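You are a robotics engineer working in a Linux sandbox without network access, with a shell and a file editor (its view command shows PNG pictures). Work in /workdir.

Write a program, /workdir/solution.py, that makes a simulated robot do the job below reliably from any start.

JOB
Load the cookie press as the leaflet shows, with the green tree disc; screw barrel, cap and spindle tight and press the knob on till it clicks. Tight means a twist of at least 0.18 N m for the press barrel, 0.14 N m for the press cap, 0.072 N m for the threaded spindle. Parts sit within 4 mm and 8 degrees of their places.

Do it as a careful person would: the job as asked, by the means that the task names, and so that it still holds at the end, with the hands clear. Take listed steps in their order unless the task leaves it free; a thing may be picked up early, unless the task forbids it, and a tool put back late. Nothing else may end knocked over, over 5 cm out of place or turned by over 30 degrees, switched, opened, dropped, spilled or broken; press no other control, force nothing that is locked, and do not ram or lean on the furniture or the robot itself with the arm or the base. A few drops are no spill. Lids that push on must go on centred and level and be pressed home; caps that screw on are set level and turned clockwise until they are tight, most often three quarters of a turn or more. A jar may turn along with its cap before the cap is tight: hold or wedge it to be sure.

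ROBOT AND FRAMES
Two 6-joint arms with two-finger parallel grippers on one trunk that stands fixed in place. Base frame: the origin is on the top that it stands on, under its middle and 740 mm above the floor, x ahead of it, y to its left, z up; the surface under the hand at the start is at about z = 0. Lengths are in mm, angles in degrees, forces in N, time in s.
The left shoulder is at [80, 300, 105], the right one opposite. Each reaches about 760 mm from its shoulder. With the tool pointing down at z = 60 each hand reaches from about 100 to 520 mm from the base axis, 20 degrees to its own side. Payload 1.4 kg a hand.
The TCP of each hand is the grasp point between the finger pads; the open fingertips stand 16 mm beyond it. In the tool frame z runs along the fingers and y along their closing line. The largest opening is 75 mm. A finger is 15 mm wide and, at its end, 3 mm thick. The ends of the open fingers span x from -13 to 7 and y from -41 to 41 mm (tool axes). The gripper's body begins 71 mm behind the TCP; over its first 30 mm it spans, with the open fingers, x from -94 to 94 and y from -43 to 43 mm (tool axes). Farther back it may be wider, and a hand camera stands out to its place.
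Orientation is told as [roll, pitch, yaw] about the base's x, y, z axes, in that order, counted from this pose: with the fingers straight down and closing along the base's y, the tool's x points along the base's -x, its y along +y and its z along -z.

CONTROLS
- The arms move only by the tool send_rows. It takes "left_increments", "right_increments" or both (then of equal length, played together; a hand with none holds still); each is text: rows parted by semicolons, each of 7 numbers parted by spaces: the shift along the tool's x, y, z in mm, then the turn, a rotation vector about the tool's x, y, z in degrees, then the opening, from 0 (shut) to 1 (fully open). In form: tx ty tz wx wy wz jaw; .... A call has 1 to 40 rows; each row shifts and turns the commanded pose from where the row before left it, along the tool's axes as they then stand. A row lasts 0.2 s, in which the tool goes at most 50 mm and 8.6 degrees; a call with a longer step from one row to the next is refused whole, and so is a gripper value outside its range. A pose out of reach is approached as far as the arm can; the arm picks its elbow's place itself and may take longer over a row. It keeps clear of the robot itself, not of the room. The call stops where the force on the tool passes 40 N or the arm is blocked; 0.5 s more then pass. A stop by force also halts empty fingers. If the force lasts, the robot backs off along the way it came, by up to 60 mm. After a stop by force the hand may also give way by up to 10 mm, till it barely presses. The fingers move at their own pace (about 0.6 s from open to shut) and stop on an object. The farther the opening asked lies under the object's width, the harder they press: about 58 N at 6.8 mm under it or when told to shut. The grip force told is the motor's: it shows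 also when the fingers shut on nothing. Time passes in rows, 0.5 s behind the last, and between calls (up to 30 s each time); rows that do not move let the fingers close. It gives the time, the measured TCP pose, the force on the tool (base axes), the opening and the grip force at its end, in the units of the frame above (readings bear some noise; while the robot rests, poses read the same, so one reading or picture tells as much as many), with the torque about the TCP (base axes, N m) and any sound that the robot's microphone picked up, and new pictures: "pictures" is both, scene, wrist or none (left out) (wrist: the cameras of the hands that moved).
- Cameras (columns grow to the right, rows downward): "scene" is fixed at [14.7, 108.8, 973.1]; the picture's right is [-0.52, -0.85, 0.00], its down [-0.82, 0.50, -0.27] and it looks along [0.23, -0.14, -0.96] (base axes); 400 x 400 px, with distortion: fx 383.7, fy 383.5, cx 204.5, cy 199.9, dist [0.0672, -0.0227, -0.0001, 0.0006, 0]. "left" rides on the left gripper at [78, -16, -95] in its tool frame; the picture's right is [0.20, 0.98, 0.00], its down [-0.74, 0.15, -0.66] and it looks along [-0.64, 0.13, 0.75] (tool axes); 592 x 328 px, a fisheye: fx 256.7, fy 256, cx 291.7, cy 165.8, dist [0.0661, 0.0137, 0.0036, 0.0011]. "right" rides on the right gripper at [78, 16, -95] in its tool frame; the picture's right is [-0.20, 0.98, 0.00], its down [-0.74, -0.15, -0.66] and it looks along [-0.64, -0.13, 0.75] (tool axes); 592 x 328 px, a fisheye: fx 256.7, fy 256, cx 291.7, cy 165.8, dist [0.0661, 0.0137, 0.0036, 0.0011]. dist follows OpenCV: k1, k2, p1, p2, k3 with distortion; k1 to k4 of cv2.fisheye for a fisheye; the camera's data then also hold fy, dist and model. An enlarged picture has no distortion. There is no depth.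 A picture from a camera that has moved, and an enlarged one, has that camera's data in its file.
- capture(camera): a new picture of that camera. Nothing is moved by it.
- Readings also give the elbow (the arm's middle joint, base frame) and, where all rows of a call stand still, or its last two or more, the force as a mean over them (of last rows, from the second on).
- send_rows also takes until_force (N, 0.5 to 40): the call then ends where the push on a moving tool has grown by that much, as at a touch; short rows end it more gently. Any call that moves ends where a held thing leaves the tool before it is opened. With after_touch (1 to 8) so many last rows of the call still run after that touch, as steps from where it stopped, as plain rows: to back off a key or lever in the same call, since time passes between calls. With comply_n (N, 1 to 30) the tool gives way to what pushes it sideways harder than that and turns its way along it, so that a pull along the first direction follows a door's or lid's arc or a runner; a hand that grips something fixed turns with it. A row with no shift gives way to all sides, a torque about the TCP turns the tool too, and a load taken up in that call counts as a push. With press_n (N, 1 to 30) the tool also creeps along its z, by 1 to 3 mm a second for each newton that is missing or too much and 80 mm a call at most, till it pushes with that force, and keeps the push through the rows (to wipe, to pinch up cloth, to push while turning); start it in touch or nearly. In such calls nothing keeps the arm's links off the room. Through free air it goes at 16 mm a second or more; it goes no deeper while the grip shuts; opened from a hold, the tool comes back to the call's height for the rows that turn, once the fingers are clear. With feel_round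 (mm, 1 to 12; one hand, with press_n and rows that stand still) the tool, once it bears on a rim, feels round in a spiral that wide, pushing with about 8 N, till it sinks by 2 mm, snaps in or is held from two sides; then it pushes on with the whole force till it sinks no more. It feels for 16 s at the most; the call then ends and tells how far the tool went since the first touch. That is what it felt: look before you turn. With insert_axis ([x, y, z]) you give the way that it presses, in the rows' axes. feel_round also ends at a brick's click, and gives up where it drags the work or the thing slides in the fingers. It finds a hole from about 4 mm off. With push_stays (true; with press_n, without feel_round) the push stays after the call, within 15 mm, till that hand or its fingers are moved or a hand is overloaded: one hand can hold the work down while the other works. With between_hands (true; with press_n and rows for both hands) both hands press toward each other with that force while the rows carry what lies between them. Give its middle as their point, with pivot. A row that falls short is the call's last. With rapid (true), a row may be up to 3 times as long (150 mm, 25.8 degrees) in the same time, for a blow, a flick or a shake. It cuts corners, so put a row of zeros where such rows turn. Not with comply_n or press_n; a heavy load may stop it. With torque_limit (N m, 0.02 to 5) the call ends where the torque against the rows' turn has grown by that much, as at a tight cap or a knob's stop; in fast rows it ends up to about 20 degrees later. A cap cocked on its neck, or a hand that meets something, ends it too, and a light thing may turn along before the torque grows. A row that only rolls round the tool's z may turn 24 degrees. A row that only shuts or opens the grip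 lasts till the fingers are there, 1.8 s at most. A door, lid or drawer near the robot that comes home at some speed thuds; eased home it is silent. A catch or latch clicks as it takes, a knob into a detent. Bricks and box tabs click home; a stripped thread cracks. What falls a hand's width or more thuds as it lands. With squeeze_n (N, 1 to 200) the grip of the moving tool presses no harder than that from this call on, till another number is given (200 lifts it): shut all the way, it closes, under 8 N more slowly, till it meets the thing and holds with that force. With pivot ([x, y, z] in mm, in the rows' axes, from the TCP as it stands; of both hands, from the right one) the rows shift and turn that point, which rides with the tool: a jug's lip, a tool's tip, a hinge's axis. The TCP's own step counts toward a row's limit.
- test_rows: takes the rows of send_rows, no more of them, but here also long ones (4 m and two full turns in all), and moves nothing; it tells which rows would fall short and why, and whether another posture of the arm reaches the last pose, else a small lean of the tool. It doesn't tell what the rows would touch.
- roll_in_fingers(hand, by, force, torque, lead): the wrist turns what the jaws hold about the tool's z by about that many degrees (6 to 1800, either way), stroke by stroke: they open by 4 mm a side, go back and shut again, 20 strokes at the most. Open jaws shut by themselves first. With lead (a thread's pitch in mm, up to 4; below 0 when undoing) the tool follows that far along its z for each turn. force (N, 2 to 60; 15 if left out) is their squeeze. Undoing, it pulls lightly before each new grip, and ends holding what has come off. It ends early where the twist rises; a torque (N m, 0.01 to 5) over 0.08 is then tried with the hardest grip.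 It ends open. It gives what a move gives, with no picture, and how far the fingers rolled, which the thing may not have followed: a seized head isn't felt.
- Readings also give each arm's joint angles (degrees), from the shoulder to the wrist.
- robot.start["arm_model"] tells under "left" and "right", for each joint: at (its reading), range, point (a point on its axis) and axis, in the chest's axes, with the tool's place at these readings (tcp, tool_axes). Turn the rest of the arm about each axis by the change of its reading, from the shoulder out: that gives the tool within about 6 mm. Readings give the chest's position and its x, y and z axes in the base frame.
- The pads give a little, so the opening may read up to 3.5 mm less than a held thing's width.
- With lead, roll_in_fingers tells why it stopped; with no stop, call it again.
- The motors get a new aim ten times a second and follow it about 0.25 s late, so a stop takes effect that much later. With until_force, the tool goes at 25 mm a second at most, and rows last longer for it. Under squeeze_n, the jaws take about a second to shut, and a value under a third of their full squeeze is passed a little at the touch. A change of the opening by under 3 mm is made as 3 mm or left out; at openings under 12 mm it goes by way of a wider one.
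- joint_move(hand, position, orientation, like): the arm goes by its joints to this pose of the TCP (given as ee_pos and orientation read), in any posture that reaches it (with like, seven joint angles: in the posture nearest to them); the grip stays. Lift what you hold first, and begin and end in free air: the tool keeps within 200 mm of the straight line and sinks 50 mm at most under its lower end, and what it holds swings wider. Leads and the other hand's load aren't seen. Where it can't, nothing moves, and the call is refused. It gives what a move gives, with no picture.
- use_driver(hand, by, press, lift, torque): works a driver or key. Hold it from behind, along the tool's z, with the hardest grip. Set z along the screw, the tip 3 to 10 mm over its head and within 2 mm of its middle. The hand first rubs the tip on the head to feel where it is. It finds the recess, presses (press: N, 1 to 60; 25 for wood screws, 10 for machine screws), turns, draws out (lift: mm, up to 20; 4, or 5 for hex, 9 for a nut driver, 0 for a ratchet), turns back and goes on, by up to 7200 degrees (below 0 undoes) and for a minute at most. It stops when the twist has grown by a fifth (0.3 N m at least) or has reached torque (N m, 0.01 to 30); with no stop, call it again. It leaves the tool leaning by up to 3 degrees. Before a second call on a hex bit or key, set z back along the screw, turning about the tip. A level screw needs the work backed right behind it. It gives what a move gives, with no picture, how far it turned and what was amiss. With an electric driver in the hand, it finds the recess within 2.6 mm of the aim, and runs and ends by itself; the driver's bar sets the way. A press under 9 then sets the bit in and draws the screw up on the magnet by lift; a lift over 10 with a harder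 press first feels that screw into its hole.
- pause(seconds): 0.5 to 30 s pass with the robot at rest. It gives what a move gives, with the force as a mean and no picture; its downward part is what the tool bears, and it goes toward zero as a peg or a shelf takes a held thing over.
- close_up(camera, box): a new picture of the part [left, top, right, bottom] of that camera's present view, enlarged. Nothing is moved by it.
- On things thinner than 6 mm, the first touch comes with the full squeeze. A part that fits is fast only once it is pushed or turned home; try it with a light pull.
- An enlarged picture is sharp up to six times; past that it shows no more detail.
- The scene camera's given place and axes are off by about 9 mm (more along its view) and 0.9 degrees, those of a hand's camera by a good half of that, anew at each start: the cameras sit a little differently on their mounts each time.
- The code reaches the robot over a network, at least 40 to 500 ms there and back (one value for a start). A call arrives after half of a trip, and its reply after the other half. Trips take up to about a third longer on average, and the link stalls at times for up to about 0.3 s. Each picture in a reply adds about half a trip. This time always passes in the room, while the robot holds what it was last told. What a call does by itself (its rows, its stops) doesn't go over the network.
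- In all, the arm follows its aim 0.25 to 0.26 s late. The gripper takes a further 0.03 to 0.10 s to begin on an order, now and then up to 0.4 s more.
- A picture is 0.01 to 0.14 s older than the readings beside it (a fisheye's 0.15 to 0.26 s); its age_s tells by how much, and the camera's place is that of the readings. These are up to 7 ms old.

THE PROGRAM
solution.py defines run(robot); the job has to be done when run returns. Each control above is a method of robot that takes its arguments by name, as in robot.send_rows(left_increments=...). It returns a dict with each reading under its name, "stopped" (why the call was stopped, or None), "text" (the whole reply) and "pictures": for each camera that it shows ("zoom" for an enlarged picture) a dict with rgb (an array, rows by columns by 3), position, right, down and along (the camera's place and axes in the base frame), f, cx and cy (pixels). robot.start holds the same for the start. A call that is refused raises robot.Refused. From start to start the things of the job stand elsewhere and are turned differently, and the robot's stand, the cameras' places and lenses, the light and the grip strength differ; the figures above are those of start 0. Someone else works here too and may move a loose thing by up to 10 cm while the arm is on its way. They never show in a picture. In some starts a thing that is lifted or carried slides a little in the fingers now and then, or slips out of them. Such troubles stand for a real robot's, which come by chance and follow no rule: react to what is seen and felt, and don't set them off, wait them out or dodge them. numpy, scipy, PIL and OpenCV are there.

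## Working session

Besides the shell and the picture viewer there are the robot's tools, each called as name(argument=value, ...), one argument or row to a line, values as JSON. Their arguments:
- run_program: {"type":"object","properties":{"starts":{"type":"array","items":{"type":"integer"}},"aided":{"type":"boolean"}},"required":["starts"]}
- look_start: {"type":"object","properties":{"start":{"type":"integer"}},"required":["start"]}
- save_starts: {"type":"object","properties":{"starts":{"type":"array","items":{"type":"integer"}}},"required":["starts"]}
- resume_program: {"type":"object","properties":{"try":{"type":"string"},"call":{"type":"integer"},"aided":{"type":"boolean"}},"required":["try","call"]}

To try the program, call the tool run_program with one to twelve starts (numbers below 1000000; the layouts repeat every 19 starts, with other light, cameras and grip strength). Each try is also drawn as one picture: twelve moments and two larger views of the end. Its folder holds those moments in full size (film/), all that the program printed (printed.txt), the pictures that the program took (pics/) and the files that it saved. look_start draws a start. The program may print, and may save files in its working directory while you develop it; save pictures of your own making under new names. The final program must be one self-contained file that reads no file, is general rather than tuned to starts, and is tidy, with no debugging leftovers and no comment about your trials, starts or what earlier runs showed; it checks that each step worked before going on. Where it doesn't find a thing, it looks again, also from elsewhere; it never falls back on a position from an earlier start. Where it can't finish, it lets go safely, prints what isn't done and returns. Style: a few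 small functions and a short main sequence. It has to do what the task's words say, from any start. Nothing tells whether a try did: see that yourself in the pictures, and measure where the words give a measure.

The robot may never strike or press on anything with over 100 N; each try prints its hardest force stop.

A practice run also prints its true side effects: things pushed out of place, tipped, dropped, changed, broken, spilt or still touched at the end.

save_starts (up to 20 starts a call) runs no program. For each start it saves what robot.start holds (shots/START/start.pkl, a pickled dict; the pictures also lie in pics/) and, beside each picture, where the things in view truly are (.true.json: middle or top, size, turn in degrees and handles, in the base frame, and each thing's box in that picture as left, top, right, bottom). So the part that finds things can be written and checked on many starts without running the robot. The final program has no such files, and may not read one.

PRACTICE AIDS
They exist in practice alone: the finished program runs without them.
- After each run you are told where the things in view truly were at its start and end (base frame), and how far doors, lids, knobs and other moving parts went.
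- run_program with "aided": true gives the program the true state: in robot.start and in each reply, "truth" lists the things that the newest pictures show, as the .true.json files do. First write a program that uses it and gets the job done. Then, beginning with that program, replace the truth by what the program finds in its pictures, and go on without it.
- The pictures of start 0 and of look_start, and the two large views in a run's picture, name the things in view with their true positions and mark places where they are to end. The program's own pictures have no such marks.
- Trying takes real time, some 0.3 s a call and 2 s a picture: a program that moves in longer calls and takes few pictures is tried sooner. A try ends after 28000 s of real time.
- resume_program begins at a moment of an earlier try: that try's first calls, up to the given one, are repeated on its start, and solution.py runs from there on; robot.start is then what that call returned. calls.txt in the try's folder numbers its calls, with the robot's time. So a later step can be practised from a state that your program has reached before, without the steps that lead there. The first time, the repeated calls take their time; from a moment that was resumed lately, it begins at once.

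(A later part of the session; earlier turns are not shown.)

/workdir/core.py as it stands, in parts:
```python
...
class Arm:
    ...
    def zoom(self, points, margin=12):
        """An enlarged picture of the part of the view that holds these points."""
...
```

run_program(
  starts=[95,99,100,101,102,103,105,106,107,108],
)

```text
start 95: the program ran to its end; ended at 1657 s after 657 calls; force stops 0; side effects: none; picture: runs/059_start95/film.png
truly, at the start (base frame, mm): press nose ring middle [188.0, -46.0, 11.0], turned -93.0 degrees; tree disc middle [187.0, 185.0, 23.0], turned -93.0 degrees; chilled dough log middle [274.0, 195.0, 47.0], turned -150.0 degrees; piston middle [202.0, -168.0, 19.0], turned 47.0 degrees; press barrel middle [382.0, 75.0, 24.0], turned 2.0 degrees; press cap middle [303.0, -167.0, 21.0], turned 50.0 degrees; threaded spindle middle [290.0, -250.0, 62.0], turned -90.0 degrees; press knob middle [141.0, -249.0, 18.0], turned -30.0 degrees; parts board middle [240.0, -200.0, 18.0], turned -90.0 degrees; disc board middle [242.0, 182.0, 11.0], turned -93.0 degrees; star disc middle [190.0, 247.0, 23.0], turned -93.0 degrees; cross disc middle [183.0, 123.0, 23.0], turned -93.0 degrees; leaflet middle [498.0, -2.0, 133.0], turned -91.0 degrees
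truly, at the end (base frame, mm): press nose ring middle [184.0, -52.0, 11.0], turned -164.0 degrees; tree disc middle [184.0, -52.0, 11.0], turned -152.0 degrees; chilled dough log middle [183.0, -52.0, 52.0], turned 83.0 degrees; piston middle [183.0, -52.0, 103.0], turned 85.0 degrees; press barrel middle [184.0, -52.0, 65.0], turned 40.0 degrees; press cap middle [184.0, -52.0, 119.0], turned -126.0 degrees; threaded spindle middle [184.0, -52.0, 166.0], turned -51.0 degrees; press knob middle [184.0, -52.0, 218.0], turned -88.0 degrees; star disc middle [190.0, 247.0, 23.0], turned -93.0 degrees; parts board middle [240.0, -200.0, 18.0], turned -90.0 degrees; disc board middle [242.0, 182.0, 11.0], turned -93.0 degrees; cross disc middle [183.0, 123.0, 23.0], turned -93.0 degrees
The barrel is tight: it took 0.29 N m.
The cap is tight: it took 0.27 N m.
The spindle is tight: it took 0.14 N m.
The press is loaded, tight and has its knob on.

start 99: the program ran to its end; ended at 1799 s after 667 calls; force stops 0; side effects: none; picture: runs/059_start99/film.png
truly, at the start (base frame, mm): press nose ring middle [242.0, -25.0, 11.0], turned -78.0 degrees; tree disc middle [237.0, 204.0, 23.0], turned -104.0 degrees; chilled dough log middle [343.0, 198.0, 47.0], turned 176.0 degrees; piston middle [392.0, -191.0, 18.0], turned -105.0 degrees; press barrel middle [392.0, 64.0, 24.0], turned 65.0 degrees; press cap middle [392.0, -110.0, 18.0], turned 83.0 degrees; threaded spindle middle [340.0, -250.0, 62.0], turned -90.0 degrees; press knob middle [277.0, -184.0, 18.0], turned -16.0 degrees; star disc middle [252.0, 264.0, 23.0], turned -104.0 degrees; parts board middle [290.0, -200.0, 18.0], turned -90.0 degrees; disc board middle [290.0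, 190.0, 11.0], turned -104.0 degrees; cross disc middle [222.0, 143.0, 23.0], turned -104.0 degrees; leaflet middle [543.0, -29.0, 133.0], turned -90.0 degrees
truly, at the end (base frame, mm): press nose ring middle [205.0, -67.0, 11.0], turned 78.0 degrees; tree disc middle [206.0, -67.0, 11.0], turned 51.0 degrees; chilled dough log middle [206.0, -67.0, 52.0], turned -90.0 degrees; piston middle [206.0, -67.0, 103.0], turned 127.0 degrees; press barrel middle [205.0, -67.0, 65.0], turned 27.0 degrees; press cap middle [205.0, -67.0, 119.0], turned 132.0 degrees; threaded spindle middle [205.0, -67.0, 166.0], turned 160.0 degrees; press knob middle [205.0, -67.0, 218.0], turned -64.0 degrees; star disc middle [252.0, 264.0, 23.0], turned -104.0 degrees; parts board middle [290.0, -200.0, 18.0], turned -90.0 degrees; disc board middle [290.0, 190.0, 11.0], turned -104.0 degrees; cross disc middle [222.0, 143.0, 23.0], turned -104.0 degrees
The barrel is tight: it took 0.28 N m.
The cap is tight: it took 0.23 N m.
The spindle is tight: it took 0.11 N m.
The press is loaded, tight and has its knob on.

start 100: the program ran to its end; ended at 2074 s after 723 calls; force stops 0; side effects: none; picture: runs/059_start100/film.png
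truly, at the start (base frame, mm): press nose ring middle [211.0, 25.0, 11.0], turned -85.0 degrees; tree disc middle [185.0, 210.0, 23.0], turned -90.0 degrees; chilled dough log middle [256.0, 209.0, 47.0], turned -166.0 degrees; piston middle [190.0, -100.0, 19.0], turned -90.0 degrees; press barrel middle [324.0, 190.0, 32.0], turned 111.0 degrees; press cap middle [287.0, -64.0, 21.0], turned 91.0 degrees; threaded spindle middle [290.0, -200.0, 62.0], turned -90.0 degrees; press knob middle [288.0, -147.0, 18.0], turned -63.0 degrees; disc board middle [240.0, 210.0, 11.0], turned -90.0 degrees; star disc middle [185.0, 272.0, 23.0], turned -90.0 degrees; parts board middle [240.0, -150.0, 18.0], turned -90.0 degrees; leaflet middle [495.0, 59.0, 133.0], turned -92.0 degrees; cross disc middle [185.0, 148.0, 23.0], turned -90.0 degrees
truly, at the end (base frame, mm): press nose ring middle [192.0, 9.0, 11.0], turned 110.0 degrees; piston middle [191.0, 8.0, 103.0], turned -76.0 degrees; press barrel middle [192.0, 9.0, 65.0], turned 149.0 degrees; press cap middle [192.0, 9.0, 119.0], turned -52.0 degrees; threaded spindle middle [192.0, 9.0, 166.0], turned -76.0 degrees; press knob middle [192.0, 9.0, 218.0], turned -104.0 degrees; star disc middle [185.0, 272.0, 23.0], turned -90.0 degrees; disc board middle [240.0, 210.0, 11.0], turned -90.0 degrees; cross disc middle [185.0, 148.0, 23.0], turned -90.0 degrees; parts board middle [240.0, -150.0, 18.0], turned -90.0 degrees
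The barrel is tight: it took 0.22 N m.
piston: the piston is not where it should be
cap: the cap is not where it should be
The cap is tight: it took 0.23 N m.
The spindle is tight: it took 0.13 N m.
The press is loaded, tight and has its knob on.

start 101: the program ran to its end; ended at 1747 s after 687 calls; force stops 0; side effects: none; picture: runs/059_start101/film.png
truly, at the start (base frame, mm): press nose ring middle [263.0, -42.0, 11.0], turned -66.0 degrees; tree disc middle [241.0, 177.0, 23.0], turned -107.0 degrees; chilled dough log middle [421.0, 127.0, 40.0], turned 3.0 degrees; piston middle [293.0, -125.0, 19.0], turned 145.0 degrees; press barrel middle [303.0, 141.0, 32.0], turned 155.0 degrees; press cap middle [369.0, -138.0, 21.0], turned -171.0 degrees; threaded spindle middle [340.0, -250.0, 62.0], turned -90.0 degrees; press knob middle [270.0, -219.0, 18.0], turned 160.0 degrees; star disc middle [260.0, 236.0, 23.0], turned -107.0 degrees; parts board middle [290.0, -200.0, 18.0], turned -90.0 degrees; disc board middle [294.0, 160.0, 11.0], turned -107.0 degrees; cross disc middle [223.0, 117.0, 23.0], turned -107.0 degrees; leaflet middle [529.0, -35.0, 133.0], turned -91.0 degrees
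truly, at the end (base frame, mm): press nose ring middle [253.0, -52.0, 11.0], turned -141.0 degrees; tree disc middle [252.0, -52.0, 11.0], turned 170.0 degrees; chilled dough log middle [253.0, -51.0, 52.0], turned -73.0 degrees; piston middle [253.0, -52.0, 103.0], turned 110.0 degrees; press barrel middle [253.0, -52.0, 65.0], turned -73.0 degrees; press cap middle [253.0, -52.0, 119.0], turned 17.0 degrees; threaded spindle middle [253.0, -52.0, 166.0], turned -95.0 degrees; press knob middle [253.0, -52.0, 218.0], turned 128.0 degrees; star disc middle [260.0, 236.0, 23.0], turned -107.0 degrees; parts board middle [290.0, -200.0, 18.0], turned -90.0 degrees; disc board middle [294.0, 160.0, 11.0], turned -107.0 degrees; cross disc middle [218.0, 119.0, 23.0], turned -104.0 degrees
The barrel is tight: it took 0.27 N m.
The cap is tight: it took 0.24 N m.
The spindle is tight: it took 0.16 N m.
The press is loaded, tight and has its knob on.

start 102: the program ran to its end; ended at 2179 s after 785 calls; force stops 0; side effects: none; picture: runs/059_start102/film.png
truly, at the start (base frame, mm): press nose ring middle [229.0, -93.0, 11.0], turned -94.0 degrees; tree disc middle [227.0, 102.0, 23.0], turned -89.0 degrees; chilled dough log middle [327.0, 149.0, 47.0], turned -89.0 degrees; piston middle [211.0, -182.0, 19.0], turned -70.0 degrees; press barrel middle [381.0, 41.0, 31.0], turned 95.0 degrees; press cap middle [306.0, -178.0, 21.0], turned -36.0 degrees; threaded spindle middle [340.0, -300.0, 62.0], turned -90.0 degrees; press knob middle [254.0, -272.0, 18.0], turned 19.0 degrees; parts board middle [290.0, -250.0, 18.0], turned -90.0 degrees; star disc middle [227.0, 164.0, 23.0], turned -89.0 degrees; leaflet middle [530.0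, -73.0, 133.0], turned -89.0 degrees; disc board middle [282.0, 103.0, 11.0], turned -89.0 degrees; cross disc middle [228.0, 40.0, 23.0], turned -89.0 degrees
truly, at the end (base frame, mm): press nose ring middle [224.0, -93.0, 11.0], turned 163.0 degrees; piston middle [223.0, -93.0, 103.0], turned -178.0 degrees; press barrel middle [224.0, -93.0, 65.0], turned -136.0 degrees; press cap middle [224.0, -93.0, 119.0], turned -31.0 degrees; threaded spindle middle [224.0, -93.0, 166.0], turned -96.0 degrees; press knob middle [224.0, -93.0, 218.0], turned 127.0 degrees; parts board middle [290.0, -250.0, 18.0], turned -90.0 degrees; star disc middle [226.0, 164.0, 23.0], turned -89.0 degrees; disc board middle [282.0, 103.0, 11.0], turned -89.0 degrees
barrel: the barrel is not where it should be
The barrel is tight: it took 0.27 N m.
cap: the cap is not where it should be
The cap is tight: it took 0.25 N m.
The spindle is tight: it took 0.16 N m.
The press is loaded, tight and has its knob on.

start 103: the program ran to its end; ended at 1607 s after 641 calls; force stops 0; side effects: none; picture: runs/059_start103/film.png
truly, at the start (base frame, mm): press nose ring middle [229.0, -25.0, 11.0], turned -68.0 degrees; tree disc middle [235.0, 160.0, 23.0], turned -90.0 degrees; chilled dough log middle [335.0, 205.0, 47.0], turned -90.0 degrees; piston middle [215.0, -243.0, 19.0], turned 60.0 degrees; press barrel middle [361.0, 121.0, 31.0], turned 117.0 degrees; press cap middle [351.0, -101.0, 21.0], turned 106.0 degrees; threaded spindle middle [340.0, -250.0, 62.0], turned -90.0 degrees; press knob middle [396.0, -240.0, 16.0], turned 119.0 degrees; parts board middle [290.0, -200.0, 18.0], turned -90.0 degrees; star disc middle [235.0, 222.0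, 23.0], turned -90.0 degrees; disc board middle [290.0, 160.0, 11.0], turned -90.0 degrees; cross disc middle [235.0, 98.0, 23.0], turned -90.0 degrees; leaflet middle [545.0, -40.0, 133.0], turned -90.0 degrees
truly, at the end (base frame, mm): press nose ring middle [200.0, -53.0, 11.0], turned -25.0 degrees; tree disc middle [201.0, -52.0, 11.0], turned -139.0 degrees; chilled dough log middle [200.0, -53.0, 52.0], turned 122.0 degrees; piston middle [201.0, -52.0, 103.0], turned 53.0 degrees; press barrel middle [200.0, -53.0, 65.0], turned 31.0 degrees; press cap middle [200.0, -53.0, 119.0], turned -42.0 degrees; threaded spindle middle [200.0, -53.0, 166.0], turned -87.0 degrees; press knob middle [200.0, -53.0, 218.0], turned -180.0 degrees; star disc middle [235.0, 222.0, 23.0], turned -90.0 degrees; parts board middle [290.0, -200.0, 18.0], turned -90.0 degrees; disc board middle [290.0, 160.0, 11.0], turned -90.0 degrees; cross disc middle [235.0, 98.0, 23.0], turned -90.0 degrees
The barrel is tight: it took 0.23 N m.
The cap is tight: it took 0.27 N m.
The spindle is tight: it took 0.15 N m.
The press is loaded, tight and has its knob on.

start 105: the program ran to its end; ended at 1983 s after 764 calls; force stops 0; side effects: none; picture: runs/059_start105/film.png
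truly, at the start (base frame, mm): press nose ring middle [236.0, -84.0, 11.0], turned -110.0 degrees; tree disc middle [233.0, 106.0, 23.0], turned -87.0 degrees; chilled dough log middle [330.0, 156.0, 47.0], turned -87.0 degrees; piston middle [262.0, -239.0, 19.0], turned -51.0 degrees; press barrel middle [350.0, 79.0, 32.0], turned -127.0 degrees; press cap middle [348.0, -233.0, 21.0], turned 38.0 degrees; threaded spindle middle [341.0, -299.0, 62.0], turned -86.0 degrees; press knob middle [197.0, -299.0, 18.0], turned 110.0 degrees; parts board middle [288.0, -253.0, 18.0], turned -86.0 degrees; leaflet middle [536.0, -138.0, 133.0], turned -94.0 degrees; star disc middle [230.0, 168.0, 23.0], turned -87.0 degrees; disc board middle [288.0, 109.0, 11.0], turned -87.0 degrees; cross disc middle [236.0, 44.0, 23.0], turned -87.0 degrees
truly, at the end (base frame, mm): press nose ring middle [238.0, -78.0, 11.0], turned 171.0 degrees; tree disc middle [239.0, -77.0, 11.0], turned 166.0 degrees; chilled dough log middle [239.0, -77.0, 52.0], turned 138.0 degrees; piston middle [239.0, -79.0, 103.0], turned -16.0 degrees; press barrel middle [238.0, -78.0, 65.0], turned 112.0 degrees; press cap middle [238.0, -78.0, 119.0], turned 160.0 degrees; threaded spindle middle [238.0, -78.0, 166.0], turned -69.0 degrees; press knob middle [238.0, -78.0, 218.0], turned -100.0 degrees; parts board middle [288.0, -253.0, 18.0], turned -86.0 degrees; star disc middle [230.0, 168.0, 23.0], turned -87.0 degrees
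barrel: the barrel is not where it should be
The barrel is tight: it took 0.29 N m.
cap: the cap sits -3 mm high, 5 mm aside and 1 degrees askew
The cap is tight: it took 0.25 N m.
The spindle is tight: it took 0.12 N m.
The press is loaded, tight and has its knob on.

start 106: the program ran to its end; ended at 1792 s after 679 calls; force stops 0; side effects: none; picture: runs/059_start106/film.png
truly, at the start (base frame, mm): press nose ring middle [231.0, 2.0, 11.0], turned -69.0 degrees; tree disc middle [235.0, 160.0, 23.0], turned -90.0 degrees; chilled dough log middle [346.0, 193.0, 47.0], turned 10.0 degrees; piston middle [268.0, -185.0, 19.0], turned 37.0 degrees; press barrel middle [398.0, 26.0, 24.0], turned -23.0 degrees; press cap middle [362.0, -121.0, 21.0], turned -22.0 degrees; threaded spindle middle [340.0, -250.0, 62.0], turned -90.0 degrees; press knob middle [240.0, -250.0, 18.0], turned -90.0 degrees; parts board middle [290.0, -200.0, 18.0], turned -90.0 degrees; star disc middle [235.0, 222.0, 23.0], turned -90.0 degrees; disc board middle [290.0, 160.0, 11.0], turned -90.0 degrees; leaflet middle [545.0, -93.0, 133.0], turned -85.0 degrees; cross disc middle [235.0, 98.0, 23.0], turned -90.0 degrees
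truly, at the end (base frame, mm): press nose ring middle [226.0, 2.0, 11.0], turned -163.0 degrees; tree disc middle [227.0, 3.0, 11.0], turned 81.0 degrees; chilled dough log middle [227.0, 3.0, 52.0], turned -105.0 degrees; piston middle [226.0, 2.0, 103.0], turned 83.0 degrees; press barrel middle [226.0, 2.0, 65.0], turned -40.0 degrees; press cap middle [226.0, 2.0, 119.0], turned -174.0 degrees; threaded spindle middle [226.0, 2.0, 166.0], turned -60.0 degrees; press knob middle [226.0, 2.0, 218.0], turned -120.0 degrees; star disc middle [235.0, 222.0, 23.0], turned -90.0 degrees; parts board middle [290.0, -200.0, 18.0], turned -90.0 degrees; disc board middle [290.0, 160.0, 11.0], turned -90.0 degrees; cross disc middle [235.0, 98.0, 23.0], turned -90.0 degrees
The barrel is tight: it took 0.23 N m.
The cap is tight: it took 0.30 N m.
The spindle is tight: it took 0.24 N m.
The press is loaded, tight and has its knob on.

start 107: the program ran to its end; ended at 2717 s after 941 calls; force stops 0; side effects: none; picture: runs/059_start107/film.png
truly, at the start (base frame, mm): press nose ring middle [220.0, -37.0, 11.0], turned -99.0 degrees; tree disc middle [192.0, 183.0, 23.0], turned -95.0 degrees; chilled dough log middle [338.0, 182.0, 47.0], turned 96.0 degrees; piston middle [194.0, -131.0, 19.0], turned -23.0 degrees; press barrel middle [272.0, 100.0, 32.0], turned 79.0 degrees; press cap middle [341.0, -96.0, 17.0], turned -101.0 degrees; threaded spindle middle [290.0, -250.0, 62.0], turned -90.0 degrees; press knob middle [228.0, -238.0, 18.0], turned -87.0 degrees; parts board middle [240.0, -200.0, 18.0], turned -90.0 degrees; disc board middle [247.0, 178.0, 11.0], turned -95.0 degrees; star disc middle [197.0, 245.0, 23.0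], turned -95.0 degrees; cross disc middle [186.0, 121.0, 23.0], turned -95.0 degrees; leaflet middle [488.0, -16.0, 133.0], turned -90.0 degrees; chip cookie middle [807.0, -150.0, 119.0], turned -83.0 degrees
truly, at the end (base frame, mm): press nose ring middle [203.0, -80.0, 11.0], turned -179.0 degrees; tree disc middle [203.0, -79.0, 11.0], turned 82.0 degrees; chilled dough log middle [203.0, -78.0, 52.0], turned -170.0 degrees; piston middle [204.0, -79.0, 103.0], turned -134.0 degrees; press barrel middle [203.0, -80.0, 65.0], turned -94.0 degrees; press cap middle [203.0, -80.0, 119.0], turned -133.0 degrees; threaded spindle middle [203.0, -80.0, 166.0], turned 161.0 degrees; press knob middle [203.0, -80.0, 218.0], turned -115.0 degrees; star disc middle [197.0, 245.0, 23.0], turned -95.0 degrees; parts board middle [236.0, -216.0, 18.0], turned -86.0 degrees; disc board middle [247.0, 178.0, 11.0], turned -95.0 degrees; cross disc middle [186.0, 121.0, 23.0], turned -95.0 degrees
The barrel is tight: it took 0.24 N m.
The cap is tight: it took 0.24 N m.
The spindle is tight: it took 0.13 N m.
knob: the knob doesn't go in
knob: the knob doesn't go in
The press is loaded, tight and has its knob on.

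start 108: the program ran to its end; ended at 2017 s after 784 calls; force stops 0; side effects: none; picture: runs/059_start108/film.png
truly, at the start (base frame, mm): press nose ring middle [264.0, -28.0, 11.0], turned -115.0 degrees; tree disc middle [215.0, 135.0, 23.0], turned -79.0 degrees; chilled dough log middle [305.0, 197.0, 47.0], turned -79.0 degrees; piston middle [394.0, -219.0, 17.0], turned 165.0 degrees; press barrel middle [342.0, 114.0, 32.0], turned 93.0 degrees; press cap middle [354.0, -104.0, 21.0], turned -103.0 degrees; threaded spindle middle [340.0, -250.0, 62.0], turned -90.0 degrees; press knob middle [187.0, -227.0, 16.0], turned -104.0 degrees; parts board middle [290.0, -200.0, 18.0], turned -90.0 degrees; disc board middle [269.0, 145.0, 11.0], turned -79.0 degrees; star disc middle [204.0, 195.0, 23.0], turned -79.0 degrees; cross disc middle [226.0, 74.0, 23.0], turned -79.0 degrees; leaflet middle [540.0, -7.0, 133.0], turned -86.0 degrees
truly, at the end (base frame, mm): press nose ring middle [223.0, -74.0, 11.0], turned -33.0 degrees; press barrel middle [223.0, -74.0, 65.0], turned 97.0 degrees; press cap middle [223.0, -74.0, 119.0], turned -78.0 degrees; threaded spindle middle [223.0, -74.0, 166.0], turned 130.0 degrees; press knob middle [223.0, -74.0, 218.0], turned -113.0 degrees; star disc middle [204.0, 195.0, 23.0], turned -79.0 degrees; parts board middle [289.0, -203.0, 18.0], turned -89.0 degrees; disc board middle [269.0, 145.0, 11.0], turned -79.0 degrees
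The barrel is tight: it took 0.26 N m.
The cap is tight: it took 0.28 N m.
spindle: the spindle doesn't show on the press
The spindle is tight: it took 0.13 N m.
knob: the knob is not where it should be
The press is loaded, tight and has its knob on.
```

View /workdir/runs/059_start108/film.png

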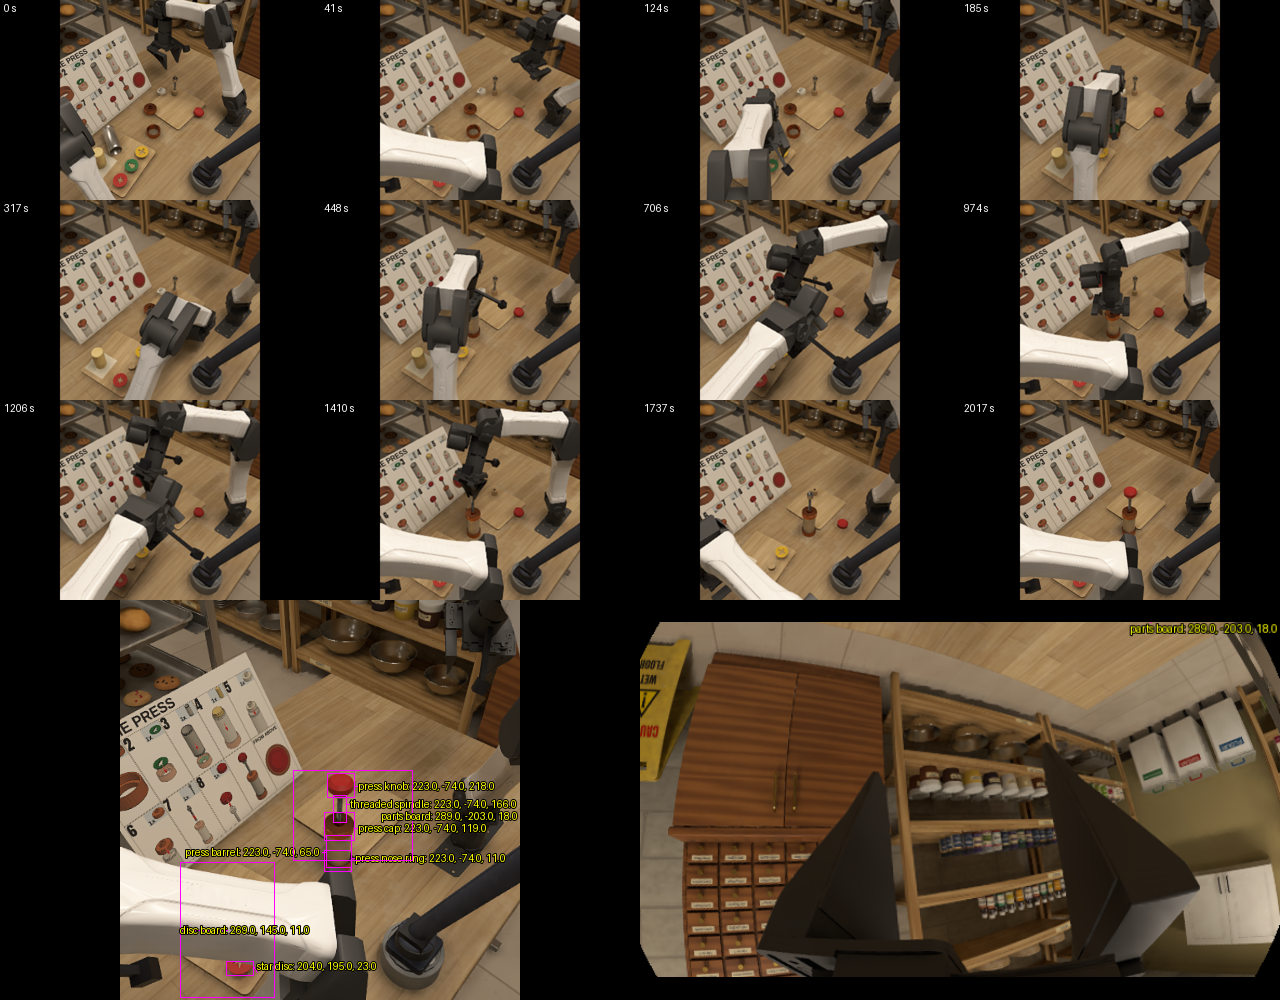

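View /workdir/runs/059_start107/film.png

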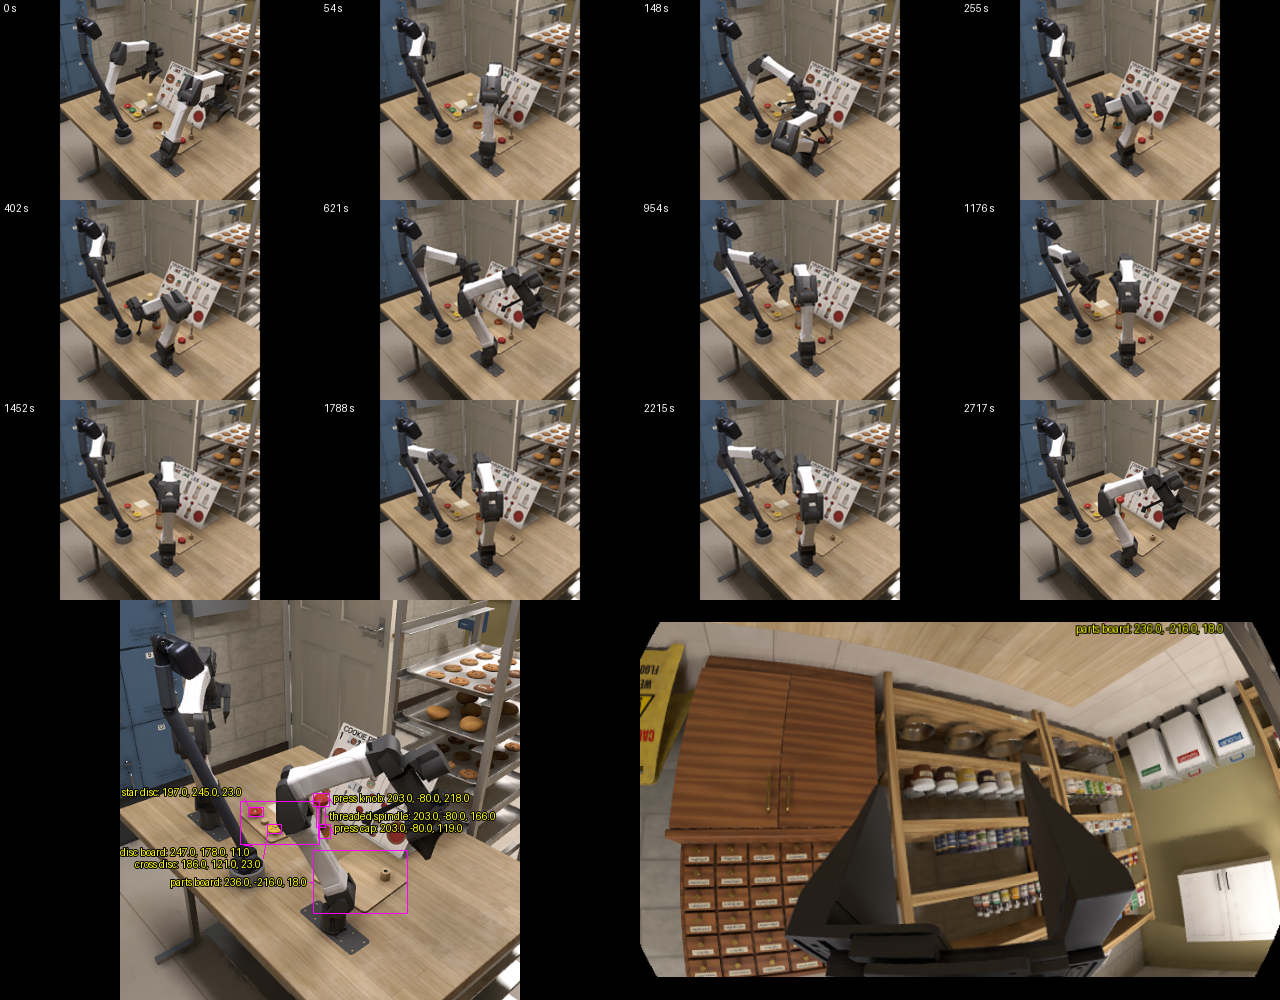

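```bash
cd /workdir; cmp solution.py runs/059_start95/solution.py && echo same; ls runs/059_start100; ls runs/059_start100/film; for r in runs/059_*; do echo "== $r: $(grep -ci 'thud' $r/calls.txt) thuds, $(grep -ci 'left the tool' $r/calls.txt) left-tool, $(grep -ci 'snap\|click' $r/calls.txt) clicks"; done; sed -n '200,206p' runs/059_start100/calls.txt | cut -c1-250
```

```text
same
calls.txt
film
film.png
pics
printed.txt
solution.py
00_0s.png
01_55s.png
02_119s.png
03_207s.png
04_332s.png
05_462s.png
06_709s.png
07_966s.png
08_1216s.png
09_1502s.png
10_1757s.png
11_2074s.png
== runs/059_start100: 0 thuds, 0 left-tool, 0 clicks
== runs/059_start101: 0 thuds, 0 left-tool, 0 clicks
== runs/059_start102: 0 thuds, 0 left-tool, 0 clicks
== runs/059_start103: 0 thuds, 0 left-tool, 0 clicks
== runs/059_start105: 0 thuds, 0 left-tool, 0 clicks
== runs/059_start106: 0 thuds, 0 left-tool, 0 clicks
== runs/059_start107: 0 thuds, 0 left-tool, 0 clicks
== runs/059_start108: 0 thuds, 0 left-tool, 0 clicks
== runs/059_start95: 0 thuds, 0 left-tool, 0 clicks
== runs/059_start99: 0 thuds, 0 left-tool, 0 clicks
200 573.0 s send_rows
201 575.1 s send_rows
202 581.2 s send_rows
203 584.5 s send_rows
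204 586.2 s send_rows
205 589.5 s send_rows
206 593.0 s send_rows
```

```bash
cd /workdir && python - <<'E'
import glob,os,re
for s in (100,102,105,108,107):
    r=f'runs/059_start{s}'; calls=[l.split() for l in open(r+'/calls.txt') if l.split() and l.split()[0].isdigit()]
    cap=[int(c[0]) for c in calls if c[-1]=='capture']
    firsts=[c for i,c in enumerate(cap) if i==0 or c-cap[i-1]>8]
    pics=sorted(os.listdir(r+'/pics')); print(s,'surveys begin at',firsts,'pics',len(pics),pics[:2],pics[40:44],pics[-2:])
E
```

```text
100 surveys begin at [3, 238, 336] pics 342 ['000_left.json', '000_left.png'] ['059_zoom.json', '059_zoom.png', '064_zoom.json', '064_zoom.png'] ['785_zoom.json', '785_zoom.png']
102 surveys begin at [3, 99, 341] pics 368 ['000_left.json', '000_left.png'] ['056_zoom.json', '056_zoom.png', '061_zoom.json', '061_zoom.png'] ['846_zoom.json', '846_zoom.png']
105 surveys begin at [3, 92] pics 358 ['000_left.json', '000_left.png'] ['062_zoom.json', '062_zoom.png', '066_zoom.json', '066_zoom.png'] ['824_zoom.json', '824_zoom.png']
108 surveys begin at [3, 689] pics 344 ['000_left.json', '000_left.png'] ['065_zoom.json', '065_zoom.png', '071_zoom.json', '071_zoom.png'] ['844_zoom.json', '844_zoom.png']
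107 surveys begin at [3] pics 508 ['000_left.json', '000_left.png'] ['059_zoom.json', '059_zoom.png', '064_zoom.json', '064_zoom.png'] ['995_zoom.json', '995_zoom.png']
```

```bash
cd /workdir && python - <<'E'
import glob,os,cv2,numpy as np
def tile(f,label):
    im=cv2.resize(cv2.imread(f),(300,300)); cv2.putText(im,label,(3,16),0,0.5,(0,255,255),1); return im
rows=[]
for s in (100,102,105,108):
    ps=sorted(glob.glob(f'runs/059_start{s}/pics/*.png'))
    z=['zoom' in p for p in ps]
    for i in range(25,len(ps)):
        if not z[i] and z[i-1]:
            rows.append(np.hstack([tile(p,f'{s} {os.path.basename(p)[:3]}') for p in ps[i-3:i]]+[tile(p,f'{s} after {os.path.basename(p)[:3]}') for p in [q for q in ps[i:] if 'zoom' in q][:2]]))
cv2.imwrite('tmp/m.png',np.vstack(rows))
rows=[]
for s in (100,102,108):
    ps=[p for p in sorted(glob.glob(f'runs/059_start{s}/pics/*zoom.png')) if int(os.path.basename(p)[:3])<(420 if s!=108 else 330)]
    ts=[]
    for p in ps:
        im=cv2.resize(cv2.imread(p),(110,110)); cv2.putText(im,os.path.basename(p)[:3],(2,11),0,0.35,(0,255,255),1); ts.append(im)
    ts+=[np.zeros((110,110,3),np.uint8)]*(-len(ts)%16)
    rows+=[np.hstack(ts[k:k+16]) for k in range(0,len(ts),16)]+[np.full((8,1760,3),255,np.uint8)]
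cv2.imwrite('tmp/m2.png',np.vstack(rows))
E
python mont.py tmp/m3.png 3 1 runs/059_start102/film/10_* runs/059_start105/film/10_* runs/059_start108/film/10_* runs/059_start102/film/11_* runs/059_start105/film/11_* runs/059_start108/film/11_*
```

```text
(no output)
```

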